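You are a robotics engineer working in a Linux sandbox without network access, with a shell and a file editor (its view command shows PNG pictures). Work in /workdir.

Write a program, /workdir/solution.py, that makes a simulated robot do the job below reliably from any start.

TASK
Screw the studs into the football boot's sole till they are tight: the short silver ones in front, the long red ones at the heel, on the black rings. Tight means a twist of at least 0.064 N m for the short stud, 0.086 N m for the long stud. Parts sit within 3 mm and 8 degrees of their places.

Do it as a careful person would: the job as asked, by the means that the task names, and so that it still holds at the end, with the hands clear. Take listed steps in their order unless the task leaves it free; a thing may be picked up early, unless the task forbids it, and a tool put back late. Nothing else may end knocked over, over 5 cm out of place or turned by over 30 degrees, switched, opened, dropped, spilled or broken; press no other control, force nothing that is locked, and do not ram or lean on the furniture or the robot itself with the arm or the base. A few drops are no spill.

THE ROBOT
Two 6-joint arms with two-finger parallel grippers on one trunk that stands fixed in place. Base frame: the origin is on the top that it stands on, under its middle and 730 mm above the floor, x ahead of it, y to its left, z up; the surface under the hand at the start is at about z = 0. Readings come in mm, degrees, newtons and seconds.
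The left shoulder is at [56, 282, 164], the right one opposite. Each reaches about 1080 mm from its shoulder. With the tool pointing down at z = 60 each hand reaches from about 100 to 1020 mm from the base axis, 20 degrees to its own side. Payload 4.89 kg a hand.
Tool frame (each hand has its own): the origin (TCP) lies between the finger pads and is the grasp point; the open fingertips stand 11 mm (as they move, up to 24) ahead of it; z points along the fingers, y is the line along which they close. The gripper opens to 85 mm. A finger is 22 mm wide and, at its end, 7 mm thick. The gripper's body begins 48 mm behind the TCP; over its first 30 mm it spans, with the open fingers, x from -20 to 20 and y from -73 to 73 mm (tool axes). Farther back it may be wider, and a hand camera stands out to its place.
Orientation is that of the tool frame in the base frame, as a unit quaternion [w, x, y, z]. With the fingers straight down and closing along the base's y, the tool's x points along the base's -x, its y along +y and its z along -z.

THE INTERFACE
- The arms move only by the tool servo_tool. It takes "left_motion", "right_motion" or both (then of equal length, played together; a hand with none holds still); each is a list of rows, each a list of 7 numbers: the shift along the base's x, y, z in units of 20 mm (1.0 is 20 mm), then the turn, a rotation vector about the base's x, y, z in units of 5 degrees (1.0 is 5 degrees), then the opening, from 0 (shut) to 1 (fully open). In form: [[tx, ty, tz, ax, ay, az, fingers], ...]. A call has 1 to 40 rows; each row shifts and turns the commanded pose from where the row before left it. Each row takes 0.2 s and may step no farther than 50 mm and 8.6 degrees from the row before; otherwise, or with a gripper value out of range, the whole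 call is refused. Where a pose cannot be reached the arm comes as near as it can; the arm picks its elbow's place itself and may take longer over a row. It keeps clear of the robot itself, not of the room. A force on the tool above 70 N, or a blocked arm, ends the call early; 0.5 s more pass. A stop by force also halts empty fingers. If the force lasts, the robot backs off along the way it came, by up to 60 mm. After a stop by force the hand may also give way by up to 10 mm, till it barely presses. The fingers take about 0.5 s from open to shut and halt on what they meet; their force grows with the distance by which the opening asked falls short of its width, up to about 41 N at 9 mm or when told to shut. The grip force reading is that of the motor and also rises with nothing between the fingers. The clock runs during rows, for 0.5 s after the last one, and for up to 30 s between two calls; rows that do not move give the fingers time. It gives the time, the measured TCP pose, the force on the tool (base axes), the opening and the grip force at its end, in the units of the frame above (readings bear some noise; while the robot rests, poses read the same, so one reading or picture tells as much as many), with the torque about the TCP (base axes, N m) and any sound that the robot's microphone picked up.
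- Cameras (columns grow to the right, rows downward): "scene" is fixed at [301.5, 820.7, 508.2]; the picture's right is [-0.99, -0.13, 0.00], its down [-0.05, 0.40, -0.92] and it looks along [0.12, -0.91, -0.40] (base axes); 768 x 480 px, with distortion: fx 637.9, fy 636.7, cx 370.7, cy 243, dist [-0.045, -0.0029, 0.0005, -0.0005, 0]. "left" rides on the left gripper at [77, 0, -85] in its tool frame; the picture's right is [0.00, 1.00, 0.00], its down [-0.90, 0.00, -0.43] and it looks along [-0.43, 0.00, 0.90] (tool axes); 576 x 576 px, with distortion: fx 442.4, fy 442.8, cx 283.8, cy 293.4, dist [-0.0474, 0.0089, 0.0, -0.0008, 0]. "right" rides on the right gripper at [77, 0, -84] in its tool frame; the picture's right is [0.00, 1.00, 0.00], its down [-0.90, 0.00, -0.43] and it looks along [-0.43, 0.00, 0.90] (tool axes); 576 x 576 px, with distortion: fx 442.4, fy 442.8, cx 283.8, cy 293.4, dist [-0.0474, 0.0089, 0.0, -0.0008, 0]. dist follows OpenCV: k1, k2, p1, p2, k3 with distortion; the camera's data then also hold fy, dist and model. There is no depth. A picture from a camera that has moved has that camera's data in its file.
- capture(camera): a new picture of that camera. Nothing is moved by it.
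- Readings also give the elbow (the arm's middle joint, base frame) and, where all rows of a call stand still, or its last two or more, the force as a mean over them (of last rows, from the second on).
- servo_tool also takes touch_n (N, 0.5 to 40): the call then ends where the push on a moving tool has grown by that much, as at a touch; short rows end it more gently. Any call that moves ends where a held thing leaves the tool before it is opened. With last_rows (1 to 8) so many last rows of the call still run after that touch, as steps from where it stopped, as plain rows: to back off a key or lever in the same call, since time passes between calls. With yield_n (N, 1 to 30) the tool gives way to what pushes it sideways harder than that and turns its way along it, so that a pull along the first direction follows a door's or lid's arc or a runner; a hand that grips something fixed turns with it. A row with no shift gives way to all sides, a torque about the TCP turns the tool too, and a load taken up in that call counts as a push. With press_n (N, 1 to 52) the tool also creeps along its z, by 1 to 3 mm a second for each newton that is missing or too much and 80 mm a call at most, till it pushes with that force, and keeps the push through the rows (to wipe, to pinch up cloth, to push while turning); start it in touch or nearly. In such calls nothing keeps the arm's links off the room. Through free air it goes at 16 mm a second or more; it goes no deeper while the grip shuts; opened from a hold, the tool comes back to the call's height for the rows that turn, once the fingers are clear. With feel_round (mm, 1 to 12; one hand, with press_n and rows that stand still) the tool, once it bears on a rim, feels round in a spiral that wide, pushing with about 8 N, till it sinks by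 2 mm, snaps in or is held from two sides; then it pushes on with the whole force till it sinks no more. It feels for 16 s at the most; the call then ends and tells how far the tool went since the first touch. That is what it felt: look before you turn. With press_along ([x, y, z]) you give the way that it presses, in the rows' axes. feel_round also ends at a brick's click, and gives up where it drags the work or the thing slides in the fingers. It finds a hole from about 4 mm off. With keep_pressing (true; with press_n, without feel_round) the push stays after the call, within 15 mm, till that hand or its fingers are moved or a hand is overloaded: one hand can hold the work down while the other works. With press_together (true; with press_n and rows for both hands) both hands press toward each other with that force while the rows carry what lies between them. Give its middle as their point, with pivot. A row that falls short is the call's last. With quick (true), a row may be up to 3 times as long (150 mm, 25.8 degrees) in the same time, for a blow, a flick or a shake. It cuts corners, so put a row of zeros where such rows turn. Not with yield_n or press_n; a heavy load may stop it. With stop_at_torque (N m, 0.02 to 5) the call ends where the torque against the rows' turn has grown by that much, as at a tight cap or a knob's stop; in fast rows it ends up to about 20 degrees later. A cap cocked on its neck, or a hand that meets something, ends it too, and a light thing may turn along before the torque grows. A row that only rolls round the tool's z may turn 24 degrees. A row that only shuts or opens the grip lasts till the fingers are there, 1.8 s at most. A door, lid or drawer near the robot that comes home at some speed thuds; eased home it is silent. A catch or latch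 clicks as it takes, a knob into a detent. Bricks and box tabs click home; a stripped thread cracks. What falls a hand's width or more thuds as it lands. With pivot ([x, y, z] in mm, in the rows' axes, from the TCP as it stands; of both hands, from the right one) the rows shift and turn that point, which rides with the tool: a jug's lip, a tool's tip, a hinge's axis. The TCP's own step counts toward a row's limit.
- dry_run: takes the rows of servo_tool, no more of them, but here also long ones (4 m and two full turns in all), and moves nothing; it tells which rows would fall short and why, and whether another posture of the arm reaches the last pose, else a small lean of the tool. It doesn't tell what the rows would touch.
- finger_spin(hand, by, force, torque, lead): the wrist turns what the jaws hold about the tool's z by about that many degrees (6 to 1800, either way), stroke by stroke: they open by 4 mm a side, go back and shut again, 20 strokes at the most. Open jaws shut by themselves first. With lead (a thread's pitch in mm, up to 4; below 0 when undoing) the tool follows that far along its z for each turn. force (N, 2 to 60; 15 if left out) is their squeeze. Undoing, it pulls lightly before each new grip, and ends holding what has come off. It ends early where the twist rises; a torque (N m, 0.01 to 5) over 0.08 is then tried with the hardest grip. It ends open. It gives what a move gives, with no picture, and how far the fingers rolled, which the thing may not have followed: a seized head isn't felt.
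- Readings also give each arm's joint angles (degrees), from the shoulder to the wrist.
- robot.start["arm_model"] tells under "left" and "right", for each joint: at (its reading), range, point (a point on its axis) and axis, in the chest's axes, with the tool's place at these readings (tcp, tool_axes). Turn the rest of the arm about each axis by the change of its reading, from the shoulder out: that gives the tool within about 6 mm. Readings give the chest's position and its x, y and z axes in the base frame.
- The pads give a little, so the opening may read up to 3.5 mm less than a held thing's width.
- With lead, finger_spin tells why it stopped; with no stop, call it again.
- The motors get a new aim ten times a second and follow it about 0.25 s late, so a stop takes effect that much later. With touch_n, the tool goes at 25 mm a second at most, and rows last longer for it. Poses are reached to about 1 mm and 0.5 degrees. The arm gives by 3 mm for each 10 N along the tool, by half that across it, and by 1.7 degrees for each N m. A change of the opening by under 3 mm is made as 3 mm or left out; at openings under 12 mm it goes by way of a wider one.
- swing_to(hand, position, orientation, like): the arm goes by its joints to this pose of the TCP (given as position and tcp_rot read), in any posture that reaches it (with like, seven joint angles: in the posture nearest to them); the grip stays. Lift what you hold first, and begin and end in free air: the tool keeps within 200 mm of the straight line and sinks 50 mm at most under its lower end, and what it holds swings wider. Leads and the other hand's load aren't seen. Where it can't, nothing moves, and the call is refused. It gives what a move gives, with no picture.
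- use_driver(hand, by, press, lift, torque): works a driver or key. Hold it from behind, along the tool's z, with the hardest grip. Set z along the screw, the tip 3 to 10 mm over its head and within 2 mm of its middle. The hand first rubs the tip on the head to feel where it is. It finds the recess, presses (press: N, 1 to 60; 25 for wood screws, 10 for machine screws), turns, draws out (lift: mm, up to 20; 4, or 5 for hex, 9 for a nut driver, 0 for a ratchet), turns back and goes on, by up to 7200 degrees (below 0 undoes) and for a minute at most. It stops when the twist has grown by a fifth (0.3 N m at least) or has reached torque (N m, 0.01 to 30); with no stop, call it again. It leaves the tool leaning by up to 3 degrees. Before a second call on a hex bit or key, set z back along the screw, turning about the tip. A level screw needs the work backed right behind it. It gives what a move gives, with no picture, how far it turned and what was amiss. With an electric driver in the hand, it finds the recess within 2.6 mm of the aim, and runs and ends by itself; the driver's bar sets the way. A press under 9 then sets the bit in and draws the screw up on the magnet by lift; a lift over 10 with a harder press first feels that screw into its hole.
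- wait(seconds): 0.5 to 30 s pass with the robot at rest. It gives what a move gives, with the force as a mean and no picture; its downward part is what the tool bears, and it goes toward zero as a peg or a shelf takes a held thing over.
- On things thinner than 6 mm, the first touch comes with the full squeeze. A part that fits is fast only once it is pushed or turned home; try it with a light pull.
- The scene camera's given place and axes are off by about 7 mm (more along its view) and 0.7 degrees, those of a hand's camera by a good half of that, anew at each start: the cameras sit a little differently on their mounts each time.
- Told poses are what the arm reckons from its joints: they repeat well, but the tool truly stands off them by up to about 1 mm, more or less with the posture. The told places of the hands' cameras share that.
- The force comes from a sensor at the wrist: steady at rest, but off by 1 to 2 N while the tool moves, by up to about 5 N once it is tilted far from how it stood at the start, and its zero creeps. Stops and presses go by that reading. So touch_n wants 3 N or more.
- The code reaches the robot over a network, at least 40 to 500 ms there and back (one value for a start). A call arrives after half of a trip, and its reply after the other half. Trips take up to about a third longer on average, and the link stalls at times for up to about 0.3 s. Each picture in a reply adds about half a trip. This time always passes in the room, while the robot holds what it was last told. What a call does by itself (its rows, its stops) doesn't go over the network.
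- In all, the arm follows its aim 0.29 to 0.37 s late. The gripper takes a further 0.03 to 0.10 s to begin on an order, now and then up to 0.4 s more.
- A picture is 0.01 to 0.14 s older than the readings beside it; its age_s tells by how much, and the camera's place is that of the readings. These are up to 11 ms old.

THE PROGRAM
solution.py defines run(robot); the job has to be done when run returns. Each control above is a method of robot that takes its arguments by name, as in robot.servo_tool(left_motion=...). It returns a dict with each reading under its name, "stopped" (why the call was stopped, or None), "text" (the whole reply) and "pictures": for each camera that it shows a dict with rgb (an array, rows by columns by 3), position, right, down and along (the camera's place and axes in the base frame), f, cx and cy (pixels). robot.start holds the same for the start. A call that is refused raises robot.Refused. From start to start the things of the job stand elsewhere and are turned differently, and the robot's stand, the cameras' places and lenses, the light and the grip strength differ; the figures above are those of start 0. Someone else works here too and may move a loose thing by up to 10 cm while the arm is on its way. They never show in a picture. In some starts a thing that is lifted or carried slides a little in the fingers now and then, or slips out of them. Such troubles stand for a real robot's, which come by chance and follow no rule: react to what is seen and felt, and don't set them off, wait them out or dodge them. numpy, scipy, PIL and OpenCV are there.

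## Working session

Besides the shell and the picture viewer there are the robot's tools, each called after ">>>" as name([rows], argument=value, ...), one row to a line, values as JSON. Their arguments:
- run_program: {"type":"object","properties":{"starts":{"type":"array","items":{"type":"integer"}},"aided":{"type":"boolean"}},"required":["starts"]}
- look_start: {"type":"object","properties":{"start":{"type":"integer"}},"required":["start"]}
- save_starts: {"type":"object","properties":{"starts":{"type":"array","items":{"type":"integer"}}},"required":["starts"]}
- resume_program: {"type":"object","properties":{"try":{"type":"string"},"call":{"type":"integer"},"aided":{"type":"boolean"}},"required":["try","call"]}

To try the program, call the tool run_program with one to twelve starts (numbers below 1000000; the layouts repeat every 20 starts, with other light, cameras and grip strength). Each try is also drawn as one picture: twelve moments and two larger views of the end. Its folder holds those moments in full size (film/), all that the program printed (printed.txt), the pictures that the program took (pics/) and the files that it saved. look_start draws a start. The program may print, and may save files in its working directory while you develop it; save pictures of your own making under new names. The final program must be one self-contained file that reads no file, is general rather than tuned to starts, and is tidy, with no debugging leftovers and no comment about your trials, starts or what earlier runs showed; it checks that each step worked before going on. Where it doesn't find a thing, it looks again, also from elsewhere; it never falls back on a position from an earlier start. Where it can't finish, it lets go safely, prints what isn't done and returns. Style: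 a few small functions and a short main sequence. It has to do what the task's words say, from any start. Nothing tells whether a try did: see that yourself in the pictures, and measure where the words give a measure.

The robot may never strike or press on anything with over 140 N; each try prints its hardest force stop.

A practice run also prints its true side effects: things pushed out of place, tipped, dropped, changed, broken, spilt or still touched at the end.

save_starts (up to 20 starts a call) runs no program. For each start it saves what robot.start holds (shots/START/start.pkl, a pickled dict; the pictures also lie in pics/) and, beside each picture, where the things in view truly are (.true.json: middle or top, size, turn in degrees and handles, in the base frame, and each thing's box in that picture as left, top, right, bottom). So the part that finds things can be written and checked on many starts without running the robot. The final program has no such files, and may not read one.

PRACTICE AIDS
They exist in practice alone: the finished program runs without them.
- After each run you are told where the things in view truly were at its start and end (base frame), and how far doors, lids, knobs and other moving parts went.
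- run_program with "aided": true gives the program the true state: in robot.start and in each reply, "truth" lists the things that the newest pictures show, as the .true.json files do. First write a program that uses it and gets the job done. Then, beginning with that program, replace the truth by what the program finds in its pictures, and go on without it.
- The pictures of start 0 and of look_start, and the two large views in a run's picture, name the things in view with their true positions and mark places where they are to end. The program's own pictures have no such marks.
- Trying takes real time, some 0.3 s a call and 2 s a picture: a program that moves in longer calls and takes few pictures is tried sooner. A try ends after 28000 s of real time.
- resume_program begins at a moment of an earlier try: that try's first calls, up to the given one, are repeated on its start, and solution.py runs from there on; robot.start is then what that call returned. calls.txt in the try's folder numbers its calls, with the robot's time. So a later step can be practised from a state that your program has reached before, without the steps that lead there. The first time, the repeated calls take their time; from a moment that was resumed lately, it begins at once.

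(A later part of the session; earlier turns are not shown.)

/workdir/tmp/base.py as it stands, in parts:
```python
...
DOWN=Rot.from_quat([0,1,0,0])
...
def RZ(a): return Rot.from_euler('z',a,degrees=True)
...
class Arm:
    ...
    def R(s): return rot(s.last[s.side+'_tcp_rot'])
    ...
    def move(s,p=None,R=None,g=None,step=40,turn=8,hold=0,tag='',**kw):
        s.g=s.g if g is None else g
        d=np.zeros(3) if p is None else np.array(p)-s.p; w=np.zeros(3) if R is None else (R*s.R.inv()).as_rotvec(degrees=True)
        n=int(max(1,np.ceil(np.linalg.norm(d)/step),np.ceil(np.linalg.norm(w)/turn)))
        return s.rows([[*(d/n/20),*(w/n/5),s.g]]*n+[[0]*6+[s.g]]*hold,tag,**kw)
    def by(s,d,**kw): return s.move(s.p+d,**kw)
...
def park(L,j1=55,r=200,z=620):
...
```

View /workdir/tmp/a.png

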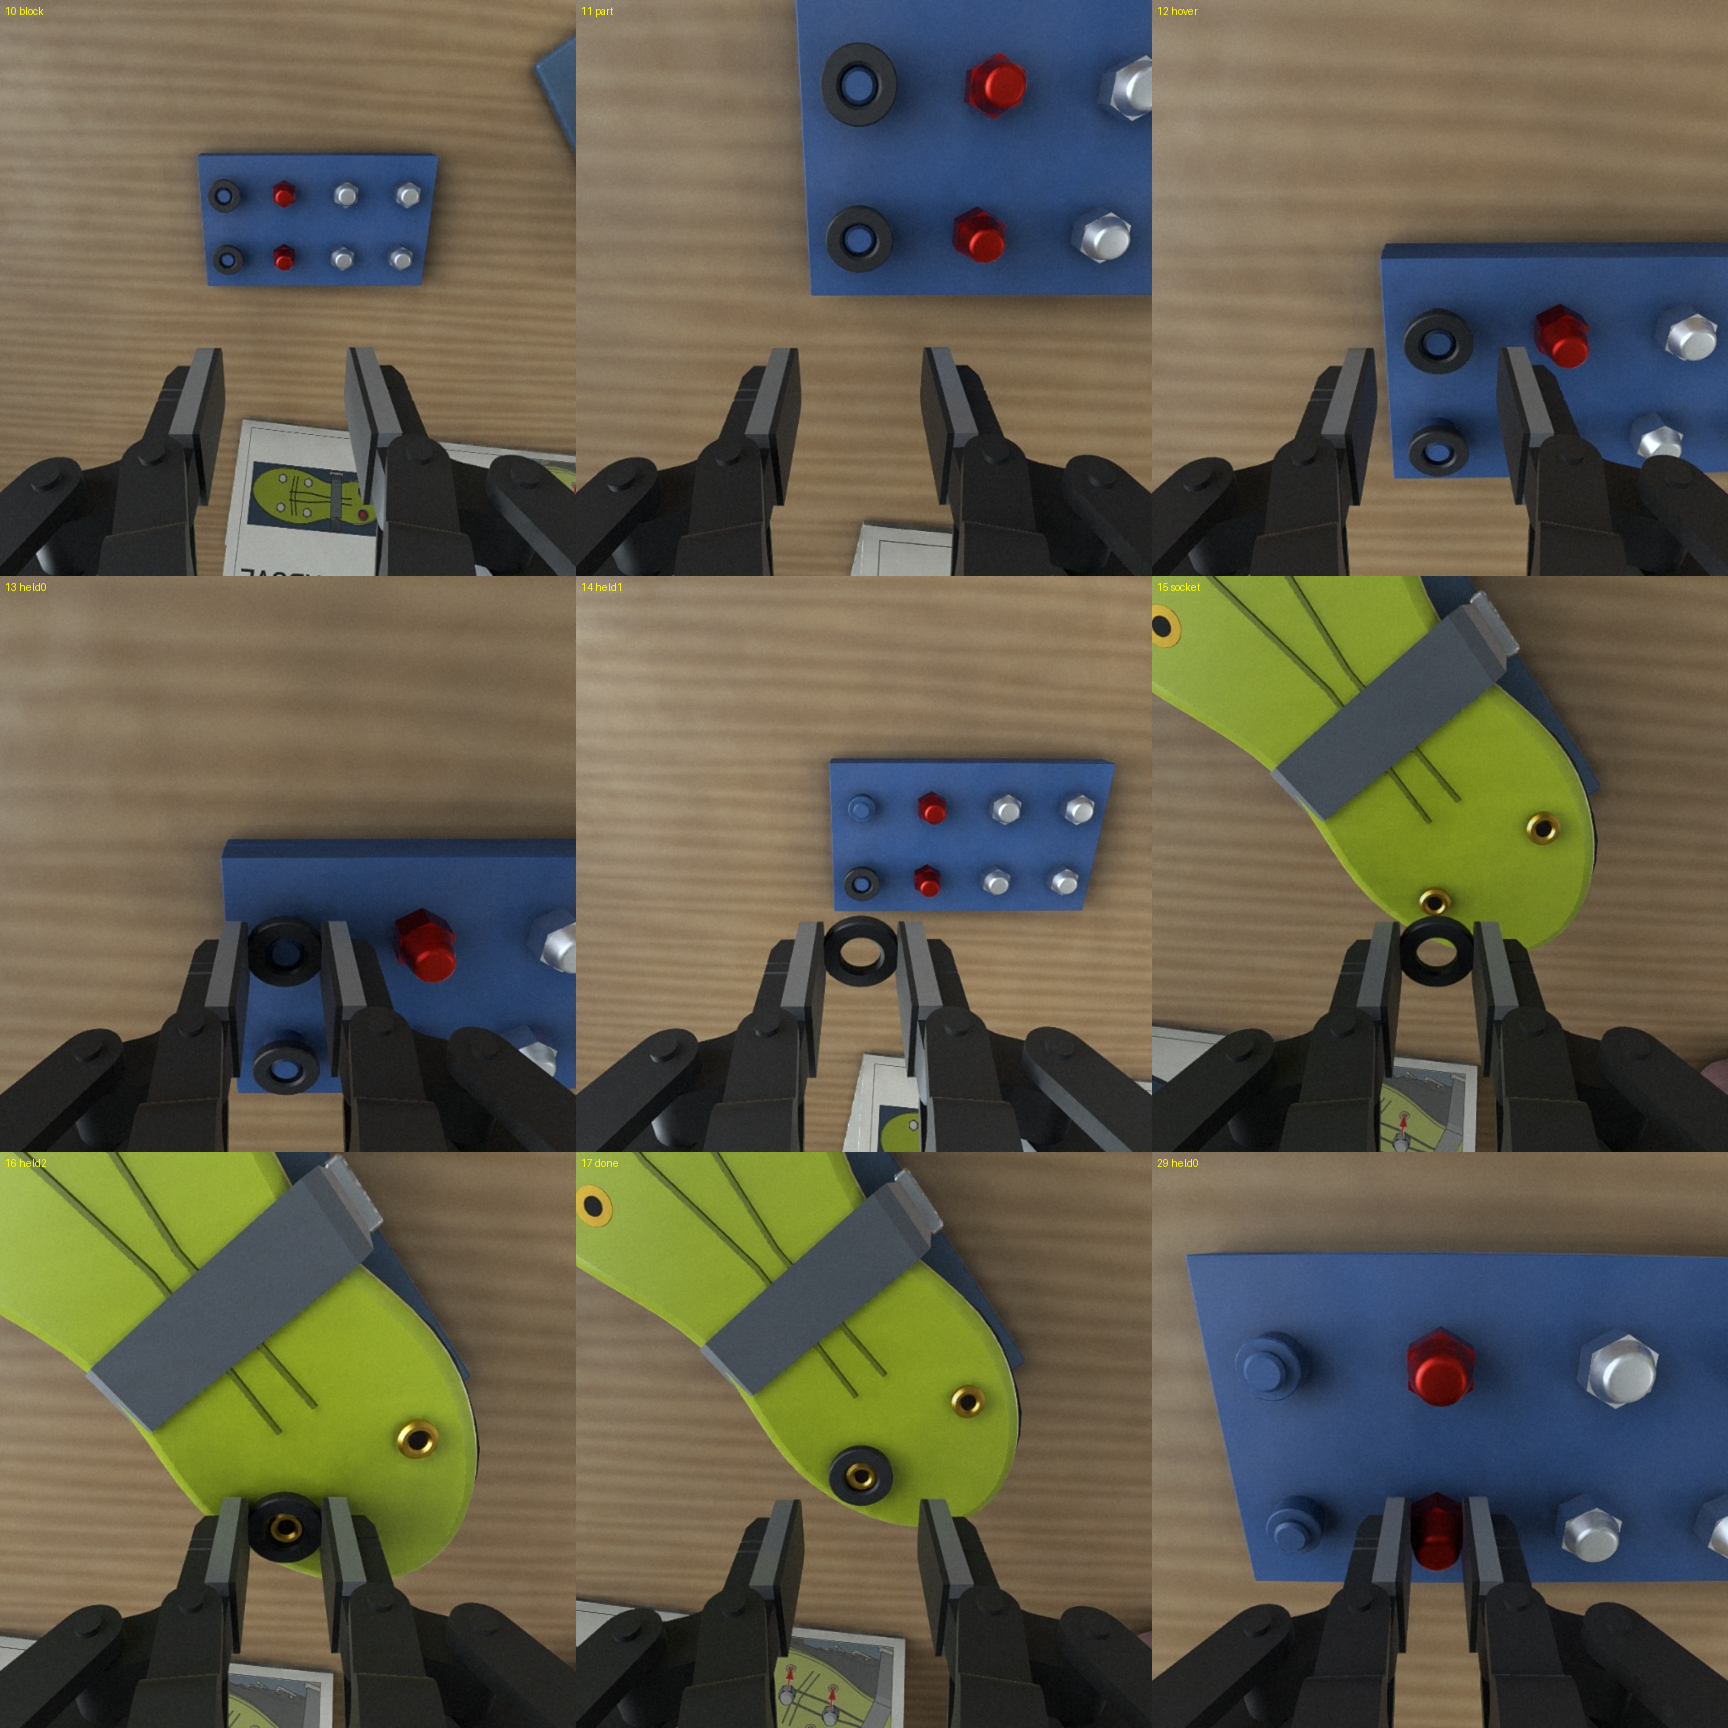

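```bash
cd /workdir; ls runs/011_start0/pics | wc -l; ls runs/011_start0/pics | head; head -20 runs/011_start0/calls.txt | cut -c1-200; sed -n 140,330p tmp/p.txt | cut -c1-230 | grep -v "op 25.8" | head -150
```

```text
156
000_left.json
000_left.png
000_right.json
000_right.png
000_scene.json
000_scene.png
003_left.json
003_left.png
004_right.json
004_right.png
1 5.5 s servo_tool
2 5.6 s capture
3 5.8 s capture
4 7.0 s servo_tool
5 9.3 s servo_tool
6 11.8 s servo_tool
7 11.9 s capture
8 14.3 s servo_tool
9 14.4 s capture
10 17.0 s servo_tool
11 17.1 s capture
12 21.1 s servo_tool
13 21.2 s capture
14 25.5 s servo_tool
15 25.6 s capture
16 27.2 s servo_tool
17 27.3 s capture
18 31.5 s servo_tool
19 31.6 s capture
20 35.9 s servo_tool
     t 200.0 [397.5, 217.4, 146.9] [126.6   0.4  -0.3] F [-0.8, -1.0, 0.2] Tz 0.0 op 16.0 40.7 j6 -75.1 []
    ROLL t 206.3 [397.6, 217.5, 146.4] [-113.3    0.4   -0.2] F [-0.2, -2.0, 3.7] Tz 0.0 op 16.0 40.4 j6 164.6 []
     t 213.8 [397.8, 217.0, 146.1] [126.7  -0.1  -0.2] F [-2.2, -2.4, -0.1] Tz -0.01 op 16.0 40.6 j6 -75.4 []
    ROLL t 220.6 [397.8, 217.5, 145.5] [-113.5   -0.1   -0.1] F [-1.6, -2.0, 4.0] Tz 0.01 op 16.0 40.5 j6 164.8 []
     t 228.2 [397.6, 217.3, 145.9] [127.    0.1  -0.4] F [-1.2, -0.6, -0.3] Tz -0.01 op 16.0 41.0 j6 -75.5 []
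    ROLL t 236.1 [397.8, 217.4, 145.4] [-113.4    0.2   -0.4] F [-0.9, -1.9, 3.9] Tz 0.0 op 16.0 40.6 j6 164.6 []
     t 243.8 [397.9, 216.9, 145.3] [126.9   0.2  -0.2] F [-1.0, -0.6, -0.5] Tz 0.0 op 16.0 40.9 j6 -75.5 []
    ROLL t 249.2 [397.9, 217.5, 144.8] [-98.4   0.2  -0.1] F [-0.3, -0.4, -0.1] Tz -0.05 op 16.0 41.1 j6 149.8 ['stopped in row 21: TQ']
     t 256.4 [397.8, 217.4, 144.8] [141.9   0.    0.1] F [-1.8, -2.4, 0.4] Tz -0.01 op 16.0 40.8 j6 -90.5 []
    ROLL t 257.2 [397.8, 217.3, 144.8] [141.1  -0.1   0. ] F [-0.6, -0.9, -0.1] Tz -0.05 op 16.0 40.6 j6 -89.8 ['stopped in row 2: TQ']
     t 262.3 [397.9, 217.3, 144.8] [141.4  -0.1   0. ] F [-0.5, -0.7, 0.0] Tz 0.01 op 16.0 40.5 j6 -90.1 []
     t 263.7 [397.9, 217.3, 144.8] [138.7  -0.1   0. ] F [-0.5, -0.1, -0.5] Tz 0.05 op 16.0 41.1 j6 -87.4 []
     t 265.0 [397.9, 217.3, 144.8] [135.8  -0.1   0. ] F [-0.7, -1.0, 0.8] Tz 0.05 op 16.0 40.3 j6 -84.4 []
     t 266.3 [397.9, 217.3, 144.8] [132.6  -0.1   0. ] F [-0.5, -0.7, 0.4] Tz 0.12 op 16.0 41.0 j6 -81.3 []
     t 267.6 [397.9, 217.3, 144.8] [129.8  -0.1   0. ] F [-0.2, -0.9, 0.2] Tz 0.07 op 16.0 41.2 j6 -78.4 []
     t 269.0 [397.9, 217.3, 144.8] [126.9  -0.2   0.1] F [-1.1, -1.0, 0.9] Tz 0.13 op 16.0 40.8 j6 -75.6 []
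     t 270.3 [397.9, 217.3, 144.8] [124.1  -0.2   0.1] F [-0.9, -0.3, 0.5] Tz 0.22 op 16.0 40.8 j6 -72.7 []
===== long stud 1
     t 274.6 [397.5, 217.3, 200.1] [123.4  -0.2   0.1] F [-0.5, -0.9, -0.7] Tz -0.02 op 36.0 0.0 j6 -72.1 []
     t 279.0 [328.0, -124.2, 249.5] [0.1 0.  0. ] F [-0.4, 0.0, 0.1] Tz -0.01 op 36.0 0.1 j6 28.1 []
  part long stud [ 320.77 -124.25   25.  ] 0.3910748282797413 303.79999999999995
  part short stud [368.51 -36.42  25.  ] -0.1179084115021461 275.86999999999995
  part short stud [320.55 -36.63  25.  ] -0.590587558430536 269.98999999999995
  part short stud [320.7  -80.98  25.  ] 0.2862390924586764 257.24999999999994
  part short stud [368.7  -80.35  25.  ] -1.7200249273834476 258.71999999999997
     t 280.7 [397.3, -123.5, 189.6] [ 0.1 -0.   0.1] F [-0.8, -0.6, 0.4] Tz 0.0 op 29.9 0.1 j6 23.8 []
     t 282.5 [398.4, -123.9, 84.8] [ 0.1 -0.   0.1] F [-0.7, -0.4, 0.6] Tz 0.01 op 29.9 0.1 j6 23.7 []
  pick long stud [ 321.17 -124.45   25.  ] 0.25179156662114616 259.6875
     t 284.1 [321.1, -124.4, 65.9] [ 0.1 -0.1  0.1] F [-0.7, -0.5, 0.2] Tz -0.01 op 29.9 0.0 j6 28.6 []
    {'touch_n': 4} t 286.1 [320.6, -124.2, 43.6] [ 0.1  0.  -0.5] F [-1.2, -0.2, 0.5] Tz 0.0 op 29.9 0.1 j6 28.9 []
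     t 287.8 [320.6, -124.2, 43.6] [ 0.1  0.  -0.5] F [-1.1, -0.1, 0.6] Tz 0.01 op 16.0 40.3 j6 28.9 []
  offset [-0.57 -0.    0.  ] width 16.0
   TRUTH held0 long stud in tool [-0.4   0.37 21.6 ] [321.0, -124.0, 22.0] tilt 0
     t 289.3 [321.3, -124.0, 58.2] [0.1 0.1 0. ] F [-0.3, -0.2, -0.3] Tz -0.02 op 16.0 41.0 j6 28.6 []
     t 291.0 [321.1, -125.1, 191.1] [0.1 0.1 0. ] F [-0.5, -0.5, -0.6] Tz -0.01 op 16.0 40.8 j6 28.5 []
   TRUTH held1 long stud in tool [-0.94  0.1  22.1 ] [322.0, -125.0, 169.0] tilt 0
     t 295.7 [369.8, 253.5, 188.6] [129.7  -0.1   0.4] F [-0.8, -0.9, -0.1] Tz 0.01 op 16.0 40.3 j6 -74.9 []
     t 297.1 [369.2, 253.1, 174.1] [130.1   0.1  -0. ] F [-0.2, -0.8, 0.4] Tz 0.02 op 16.0 40.6 j6 -75.2 []
   TRUTH socket long stud in tool [-0.09  0.24 21.1 ] [369.0, 253.0, 153.0] tilt 0
  socket [369.29 253.22 114.6 ] [369.9 252.6 114.6]
     t 298.8 [370.6, 252.2, 153.4] [130.1  -0.3  -0.4] F [-0.5, -0.6, 0.4] Tz 0.0 op 16.0 40.3 j6 -75.4 []
     t 299.9 [370.2, 252.0, 152.5] [130.1   0.3   0. ] F [-1.1, -0.9, 0.4] Tz 0.01 op 16.0 40.8 j6 -75.3 []
  aim error [-0.07 -0.16 -0.5 ]
    {'press_n': 5} t 301.8 [370.5, 252.2, 148.6] [130.1   0.1  -0. ] F [-1.6, -1.6, 4.7] Tz 0.0 op 16.0 40.9 j6 -75.3 []
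   TRUTH held2 spacer ring in tool [-0.23  0.54 34.6 ] [370.0, 252.0, 114.0] tilt 0
   TRUTH held2 long stud in tool [-0.97 -0.11 21.6 ] [370.0, 253.0, 127.0] tilt 0
    ROLL t 310.7 [370.1, 252.8, 148.1] [-109.9    0.4    0.3] F [-0.5, 3.4, 3.1] Tz -0.02 op 16.0 40.8 j6 164.8 []
     t 318.2 [370.4, 252.3, 148.2] [129.9   0.   -0.3] F [0.7, 1.3, 0.4] Tz -0.02 op 16.0 40.1 j6 -75.2 []
    ROLL t 326.1 [370.5, 253.0, 147.8] [-110.2    0.2   -0.3] F [-0.7, 2.1, 3.9] Tz 0.01 op 16.0 40.8 j6 164.9 []
     t 333.7 [370.7, 251.9, 147.6] [130.1   0.1  -0. ] F [-1.3, -0.8, 0.1] Tz 0.01 op 16.0 41.3 j6 -75.4 []
    ROLL t 339.6 [370.6, 253.2, 147.2] [-110.     0.5   -0.1] F [-0.3, 2.5, 4.0] Tz 0.0 op 16.0 40.7 j6 164.8 []
     t 347.2 [370.3, 252.4, 147.7] [130.1   0.1  -0. ] F [0.3, 0.7, 0.2] Tz 0.0 op 16.0 40.4 j6 -75.2 []
    ROLL t 353.2 [370.3, 252.7, 147.2] [-110.2    0.2   -0. ] F [-0.6, 2.3, 4.0] Tz 0.0 op 16.0 40.5 j6 165.0 []
     t 360.7 [370.7, 251.9, 147.6] [129.9  -0.1  -0.2] F [0.9, 1.2, 0.2] Tz 0.0 op 16.0 40.6 j6 -75.2 []
    ROLL t 366.2 [370.3, 253.1, 147.2] [-109.8    0.3    0.1] F [0.1, 2.3, 3.3] Tz 0.0 op 16.0 40.9 j6 164.7 []
     t 373.7 [370.4, 252.3, 147.6] [130.1  -0.2  -0.1] F [-1.3, -0.8, 0.5] Tz -0.01 op 16.0 41.3 j6 -75.4 []
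    ROLL t 382.1 [370.3, 252.7, 147.0] [-109.8    0.2   -0.1] F [-0.9, 1.9, 4.3] Tz 0.01 op 16.0 40.5 j6 164.6 []
     t 389.6 [370.6, 251.7, 147.2] [129.8   0.   -0.5] F [1.6, 0.5, -0.3] Tz -0.02 op 16.0 40.9 j6 -75.0 []
    ROLL t 397.1 [370.4, 253.4, 146.5] [-110.     0.4    0. ] F [-0.6, 2.2, 3.8] Tz 0.0 op 16.0 40.5 j6 164.8 []
     t 404.7 [370.7, 252.0, 146.3] [129.9   0.    0. ] F [-2.2, -1.8, 0.1] Tz 0.0 op 16.0 40.2 j6 -75.1 []
    ROLL t 410.2 [370.3, 253.0, 145.9] [-109.8    0.5   -0.1] F [-0.1, 2.5, 4.4] Tz 0.01 op 16.0 41.1 j6 164.6 []
     t 417.7 [370.4, 252.1, 146.0] [129.9   0.1  -0. ] F [-0.7, -0.3, 0.1] Tz -0.01 op 16.0 41.1 j6 -75.1 []
    ROLL t 425.2 [370.2, 252.9, 145.4] [-95.4   0.3  -0. ] F [-0.8, -0.6, 0.0] Tz -0.07 op 16.0 40.6 j6 150.2 ['stopped in row 20: TQ']
     t 432.4 [370.1, 252.5, 145.4] [144.8   0.1  -0.3] F [-2.0, -2.5, 0.6] Tz 0.0 op 16.0 40.8 j6 -89.9 []
    ROLL t 433.2 [370.1, 252.5, 145.4] [143.9   0.1  -0.3] F [-0.3, -0.3, 0.6] Tz -0.07 op 16.0 40.3 j6 -89.1 ['stopped in row 2: TQ']
     t 438.4 [370.2, 252.6, 145.4] [144.3  -0.3  -0. ] F [-0.5, -0.4, 0.2] Tz -0.02 op 16.0 40.8 j6 -89.4 []
     t 439.7 [370.2, 252.6, 145.4] [141.6  -0.3  -0. ] F [-0.8, -0.5, 0.3] Tz 0.07 op 16.0 40.5 j6 -86.8 []
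     t 441.0 [370.2, 252.6, 145.4] [138.4  -0.3  -0. ] F [-0.6, -0.5, 0.5] Tz 0.07 op 16.0 40.7 j6 -83.6 []
     t 442.3 [370.2, 252.6, 145.4] [135.6  -0.3  -0. ] F [-0.5, -0.2, 0.5] Tz 0.1 op 16.0 40.6 j6 -80.9 []
     t 443.7 [370.2, 252.6, 145.4] [132.8  -0.3  -0. ] F [-0.3, -0.1, 0.6] Tz 0.09 op 16.0 40.8 j6 -78.0 []
     t 445.0 [370.2, 252.6, 145.4] [129.6  -0.3  -0. ] F [-0.3, -0.7, 0.4] Tz 0.16 op 16.0 41.7 j6 -74.9 []
===== short stud 2
     t 449.3 [370.1, 252.7, 200.8] [129.6  -0.3  -0.1] F [-0.3, 0.0, 0.2] Tz -0.02 op 36.0 0.0 j6 -74.9 []
     t 453.9 [326.7, -123.7, 248.3] [-0.2  0.5 -0.1] F [-0.6, 0.0, 0.0] Tz -0.01 op 36.0 0.1 j6 28.5 []
  part short stud [368.42 -36.19  25.  ] 3.2522142817967463 286.15999999999997
  part short stud [320.44 -36.29  25.  ] 1.6896669839268361 266.55999999999995
  part short stud [320.61 -80.26  25.  ] -0.6077848898955044 259.7
  part short stud [368.63 -80.12  25.  ] 0.4917464450399934 256.76
     t 456.0 [445.7, -35.1, 190.2] [-0.2 -0.1 -0.1] F [-0.7, -0.9, 0.2] Tz 0.0 op 29.9 0.0 j6 31.0 []
     t 457.7 [445.4, -35.4, 85.2] [ 0.3 -0.2 -0.1] F [-0.5, -0.4, 0.8] Tz 0.01 op 29.9 0.0 j6 30.4 []
  pick short stud [369.2  -36.39  25.  ] 0.29379607014733816 239.5
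     t 459.3 [369.2, -36.9, 66.1] [0.2 0.1 0.3] F [-0.3, -0.3, 0.2] Tz -0.02 op 29.9 0.1 j6 34.9 []
    {'touch_n': 4} t 461.3 [369.1, -36.3, 43.1] [ 0.2  0.1 -0.1] F [-0.7, -1.0, 0.6] Tz -0.01 op 29.9 0.0 j6 35.2 []
     t 462.9 [369.1, -36.3, 43.0] [ 0.2  0.1 -0.1] F [-0.7, -0.9, 0.7] Tz 0.0 op 16.0 40.8 j6 35.2 []
  offset [-0.13 -0.    0.  ] width 16.0
   TRUTH held0 short stud in tool [ 0.05  0.35 23.  ] [369.0, -36.0, 20.0] tilt 0
     t 464.3 [369.1, -36.5, 57.8] [ 0.2  0.1 -0.1] F [-0.4, -0.1, 0.0] Tz -0.03 op 16.0 41.3 j6 35.1 []
     t 466.1 [369.1, -36.5, 190.1] [ 0.2 -0.2 -0. ] F [-0.6, -0.2, -0.3] Tz -0.01 op 16.0 41.5 j6 35.2 []
   TRUTH held1 short stud in tool [ 0.19  0.5  23.1 ] [369.0, -36.0, 167.0] tilt 0
     t 470.7 [309.4, 142.1, 189.5] [128.4  -0.1   0.2] F [-0.4, -0.7, 0.2] Tz 0.0 op 16.0 41.2 j6 -75.0 []
     t 472.1 [310.8, 141.0, 170.1] [128.4   0.2  -0.1] F [-0.5, -0.8, 0.2] Tz 0.0 op 16.0 40.0 j6 -75.0 []
   TRUTH socket short stud in tool [ 0.04 -0.12 23.1 ] [311.0, 141.0, 147.0] tilt 0
  socket [310.34 140.83 112.  ] [310.46 140.65 112.  ]
     t 473.8 [310.7, 140.1, 149.1] [128.4   0.2  -0.1] F [-0.7, -0.4, 0.6] Tz 0.02 op 16.0 40.9 j6 -75.0 []
     t 474.9 [310.6, 141.0, 149.0] [128.4  -0.1   0.3] F [-0.3, -0.7, 0.5] Tz -0.01 op 16.0 40.5 j6 -75.1 []
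  aim error [0.05 0.45 0.  ]
    {'press_n': 5} t 476.8 [310.2, 140.6, 144.0] [128.4   0.    0.4] F [-1.3, -1.5, 5.6] Tz 0.0 op 16.0 40.7 j6 -75.1 []
   TRUTH held2 short stud in tool [ 0.33  0.39 23.  ] [310.0, 140.0, 121.0] tilt 0
    ROLL t 485.3 [310.3, 140.7, 143.4] [-111.5   -0.2    0.1] F [-0.5, -0.4, 3.2] Tz 0.02 op 16.0 41.0 j6 164.9 []
     t 492.2 [310.2, 140.6, 143.2] [128.6  -0.   -0.1] F [0.1, 0.4, 0.9] Tz 0.01 op 16.0 41.1 j6 -75.3 []
    ROLL t 498.1 [310.3, 140.2, 142.6] [-111.8    0.1   -0.1] F [-0.7, -0.7, 3.2] Tz 0.02 op 16.0 40.9 j6 165.1 []
     t 505.3 [310.3, 140.3, 142.6] [128.4  -0.1   0. ] F [0.8, 0.6, 0.5] Tz -0.03 op 16.0 40.9 j6 -75.2 []
    ROLL t 513.3 [310.3, 140.5, 142.1] [-111.3    0.1    0.1] F [0.0, -0.2, 3.1] Tz 0.01 op 16.0 41.1 j6 164.7 []
     t 520.4 [310.4, 140.3, 142.0] [128.6  -0.1   0. ] F [-0.3, -0.5, 0.7] Tz 0.01 op 16.0 41.5 j6 -75.3 []
    ROLL t 526.7 [310.2, 140.3, 141.2] [-111.8   -0.1   -0.1] F [-1.0, -0.6, 3.2] Tz 0.01 op 16.0 41.1 j6 165.0 []
     t 533.8 [310.3, 140.3, 141.7] [128.6   0.1  -0. ] F [0.6, -0.3, 0.2] Tz -0.03 op 16.0 40.8 j6 -75.2 []
    ROLL t 541.3 [310.2, 140.5, 141.2] [-95.5   0.2   0.2] F [-0.5, 0.3, 0.7] Tz -0.03 op 16.0 41.0 j6 148.8 ['stopped in row 21: TQ']
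     t 548.4 [310.2, 140.3, 141.2] [144.8   0.2  -0.5] F [-1.1, -0.7, 0.3] Tz -0.01 op 16.0 40.1 j6 -91.5 []
    ROLL t 556.3 [310.4, 140.4, 140.7] [-95.5   0.1  -0.3] F [-0.7, -0.3, 3.2] Tz 0.02 op 16.0 40.8 j6 148.7 []
     t 563.4 [310.5, 140.3, 141.1] [144.6   0.   -0.3] F [-0.8, -0.4, -0.1] Tz -0.01 op 16.0 40.5 j6 -91.3 []
    ROLL t 570.2 [310.5, 140.6, 140.6] [-95.4   0.1  -0.1] F [-1.1, -1.2, 4.9] Tz 0.0 op 16.0 40.5 j6 148.7 []
     t 577.7 [310.3, 140.4, 140.6] [144.8   0.3  -0.2] F [-1.2, -1.0, 0.7] Tz 0.0 op 16.0 41.2 j6 -91.3 []
    ROLL t 582.9 [310.5, 140.3, 140.1] [-95.5   0.2  -0.2] F [-0.9, -0.8, 3.0] Tz 0.01 op 16.0 40.9 j6 148.7 []
     t 590.0 [310.3, 140.4, 140.4] [144.8   0.1  -0.1] F [-0.9, -0.1, 0.2] Tz -0.01 op 16.0 41.0 j6 -91.4 []
    ROLL t 596.9 [310.3, 140.6, 139.8] [-93.8   0.1  -0.1] F [-0.6, -0.7, 0.9] Tz -0.06 op 16.0 40.8 j6 147.0 ['stopped in row 22: TQ']
```

```bash
cd /workdir; cat tmp/base.py > solution.py; cat >> solution.py <<'E'
LOG=[]
KNOWN={}
def snap(A,tag,cam='right'):
    r=A.r.capture(camera=cam); T=r.get('truth') or []
    LOG.append(dict(tag=tag,pic=r['pictures'][cam],p=A.p,q=A.R.as_quat(),truth=T,op=A.last['right_opening']))
    for t in T:
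        c=np.array(t['centre'])
        if t['name'] in('boot cradle','stud block','boot stud leaflet'):
            if t['name'] in KNOWN and np.linalg.norm(KNOWN[t['name']]-c)>1.5: print('!!MOVED',tag,t['name'],KNOWN[t['name']],c,t['yaw'])
            KNOWN[t['name']]=c
        elif tag.startswith('held') and t['name'] in('spacer ring','long stud','short stud') and np.linalg.norm(c-A.p)<36:
            print('  INHAND',tag,t['name'],A.R.inv().apply(c-A.p),'tilt',t['tilt'],'yaw',t['yaw'])
    return T
def near(T,name,p):
    c=[np.array(t['centre'],float) for t in T if t['name']==name]
    return min(c,key=lambda x:np.linalg.norm((x-p)[:2])) if c else None
def run(robot):
    L,A=Arm(robot,'left'),Arm(robot,'right')
    try:
        park(L)
        for t in robot.start['truth']:
            if t['name'] in('boot cradle','stud block','boot stud leaflet'): KNOWN[t['name']]=np.array(t['centre'],float)
        A.move([330,-125,300],DOWN,g=36/85,step=48)
        for name,z,w in(('spacer ring',48,22),('long stud',43,16),('short stud',43,16)):
            A.move([330,-125,250],DOWN,g=(w+14)/85,step=48)
            T=snap(A,'block')
            p=near(T,name,np.array([0,0,0]))
            for k in range(3):
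                A.move([p[0],p[1],75],DOWN,step=48,hold=1)
                T=snap(A,'hover'); q=near(T,name,p)
                if q is None:
                    A.move([330,-125,250],DOWN); T=snap(A,'block'); p=near(T,name,np.array([0,0,0])); continue
                if np.linalg.norm(q-p)<2: break
                p=q
            yaw=[t['yaw'] for t in T if t['name']=='stud block'][0]
            yaw=(yaw+90+30)%60-30
            A.move([p[0],p[1],66],RZ(yaw)*DOWN)
            A.move([p[0],p[1],z],step=6,touch_n=4)
            A.move(g=0,hold=2); at=A.p
            snap(A,'held0')
            A.by([0,0,15],step=8); A.move([p[0],p[1],190],step=45)
            b=KNOWN['boot cradle']
            A.move([b[0],b[1],190],step=45)
            A.move([b[0],b[1],165],hold=2)
            snap(A,'held1')
            A.move([b[0],b[1],190]); A.move([p[0],p[1],190],step=45); A.move(at+[0,0,25],step=45)
            snap(A,'held2')
            if A.last['right_opening']<10:
                print('!!LOST'); snap(A,'scene','scene'); A.move([p[0],p[1],190]); continue
            A.move(at+[0,0,.5],step=5,touch_n=4)
            A.move(g=(w+14)/85,hold=2); A.by([0,0,40])
    finally:
        pickle.dump(LOG,open('log.pkl','wb'))
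E
cp solution.py tmp/probe1.py
```

```text
(no output)
```

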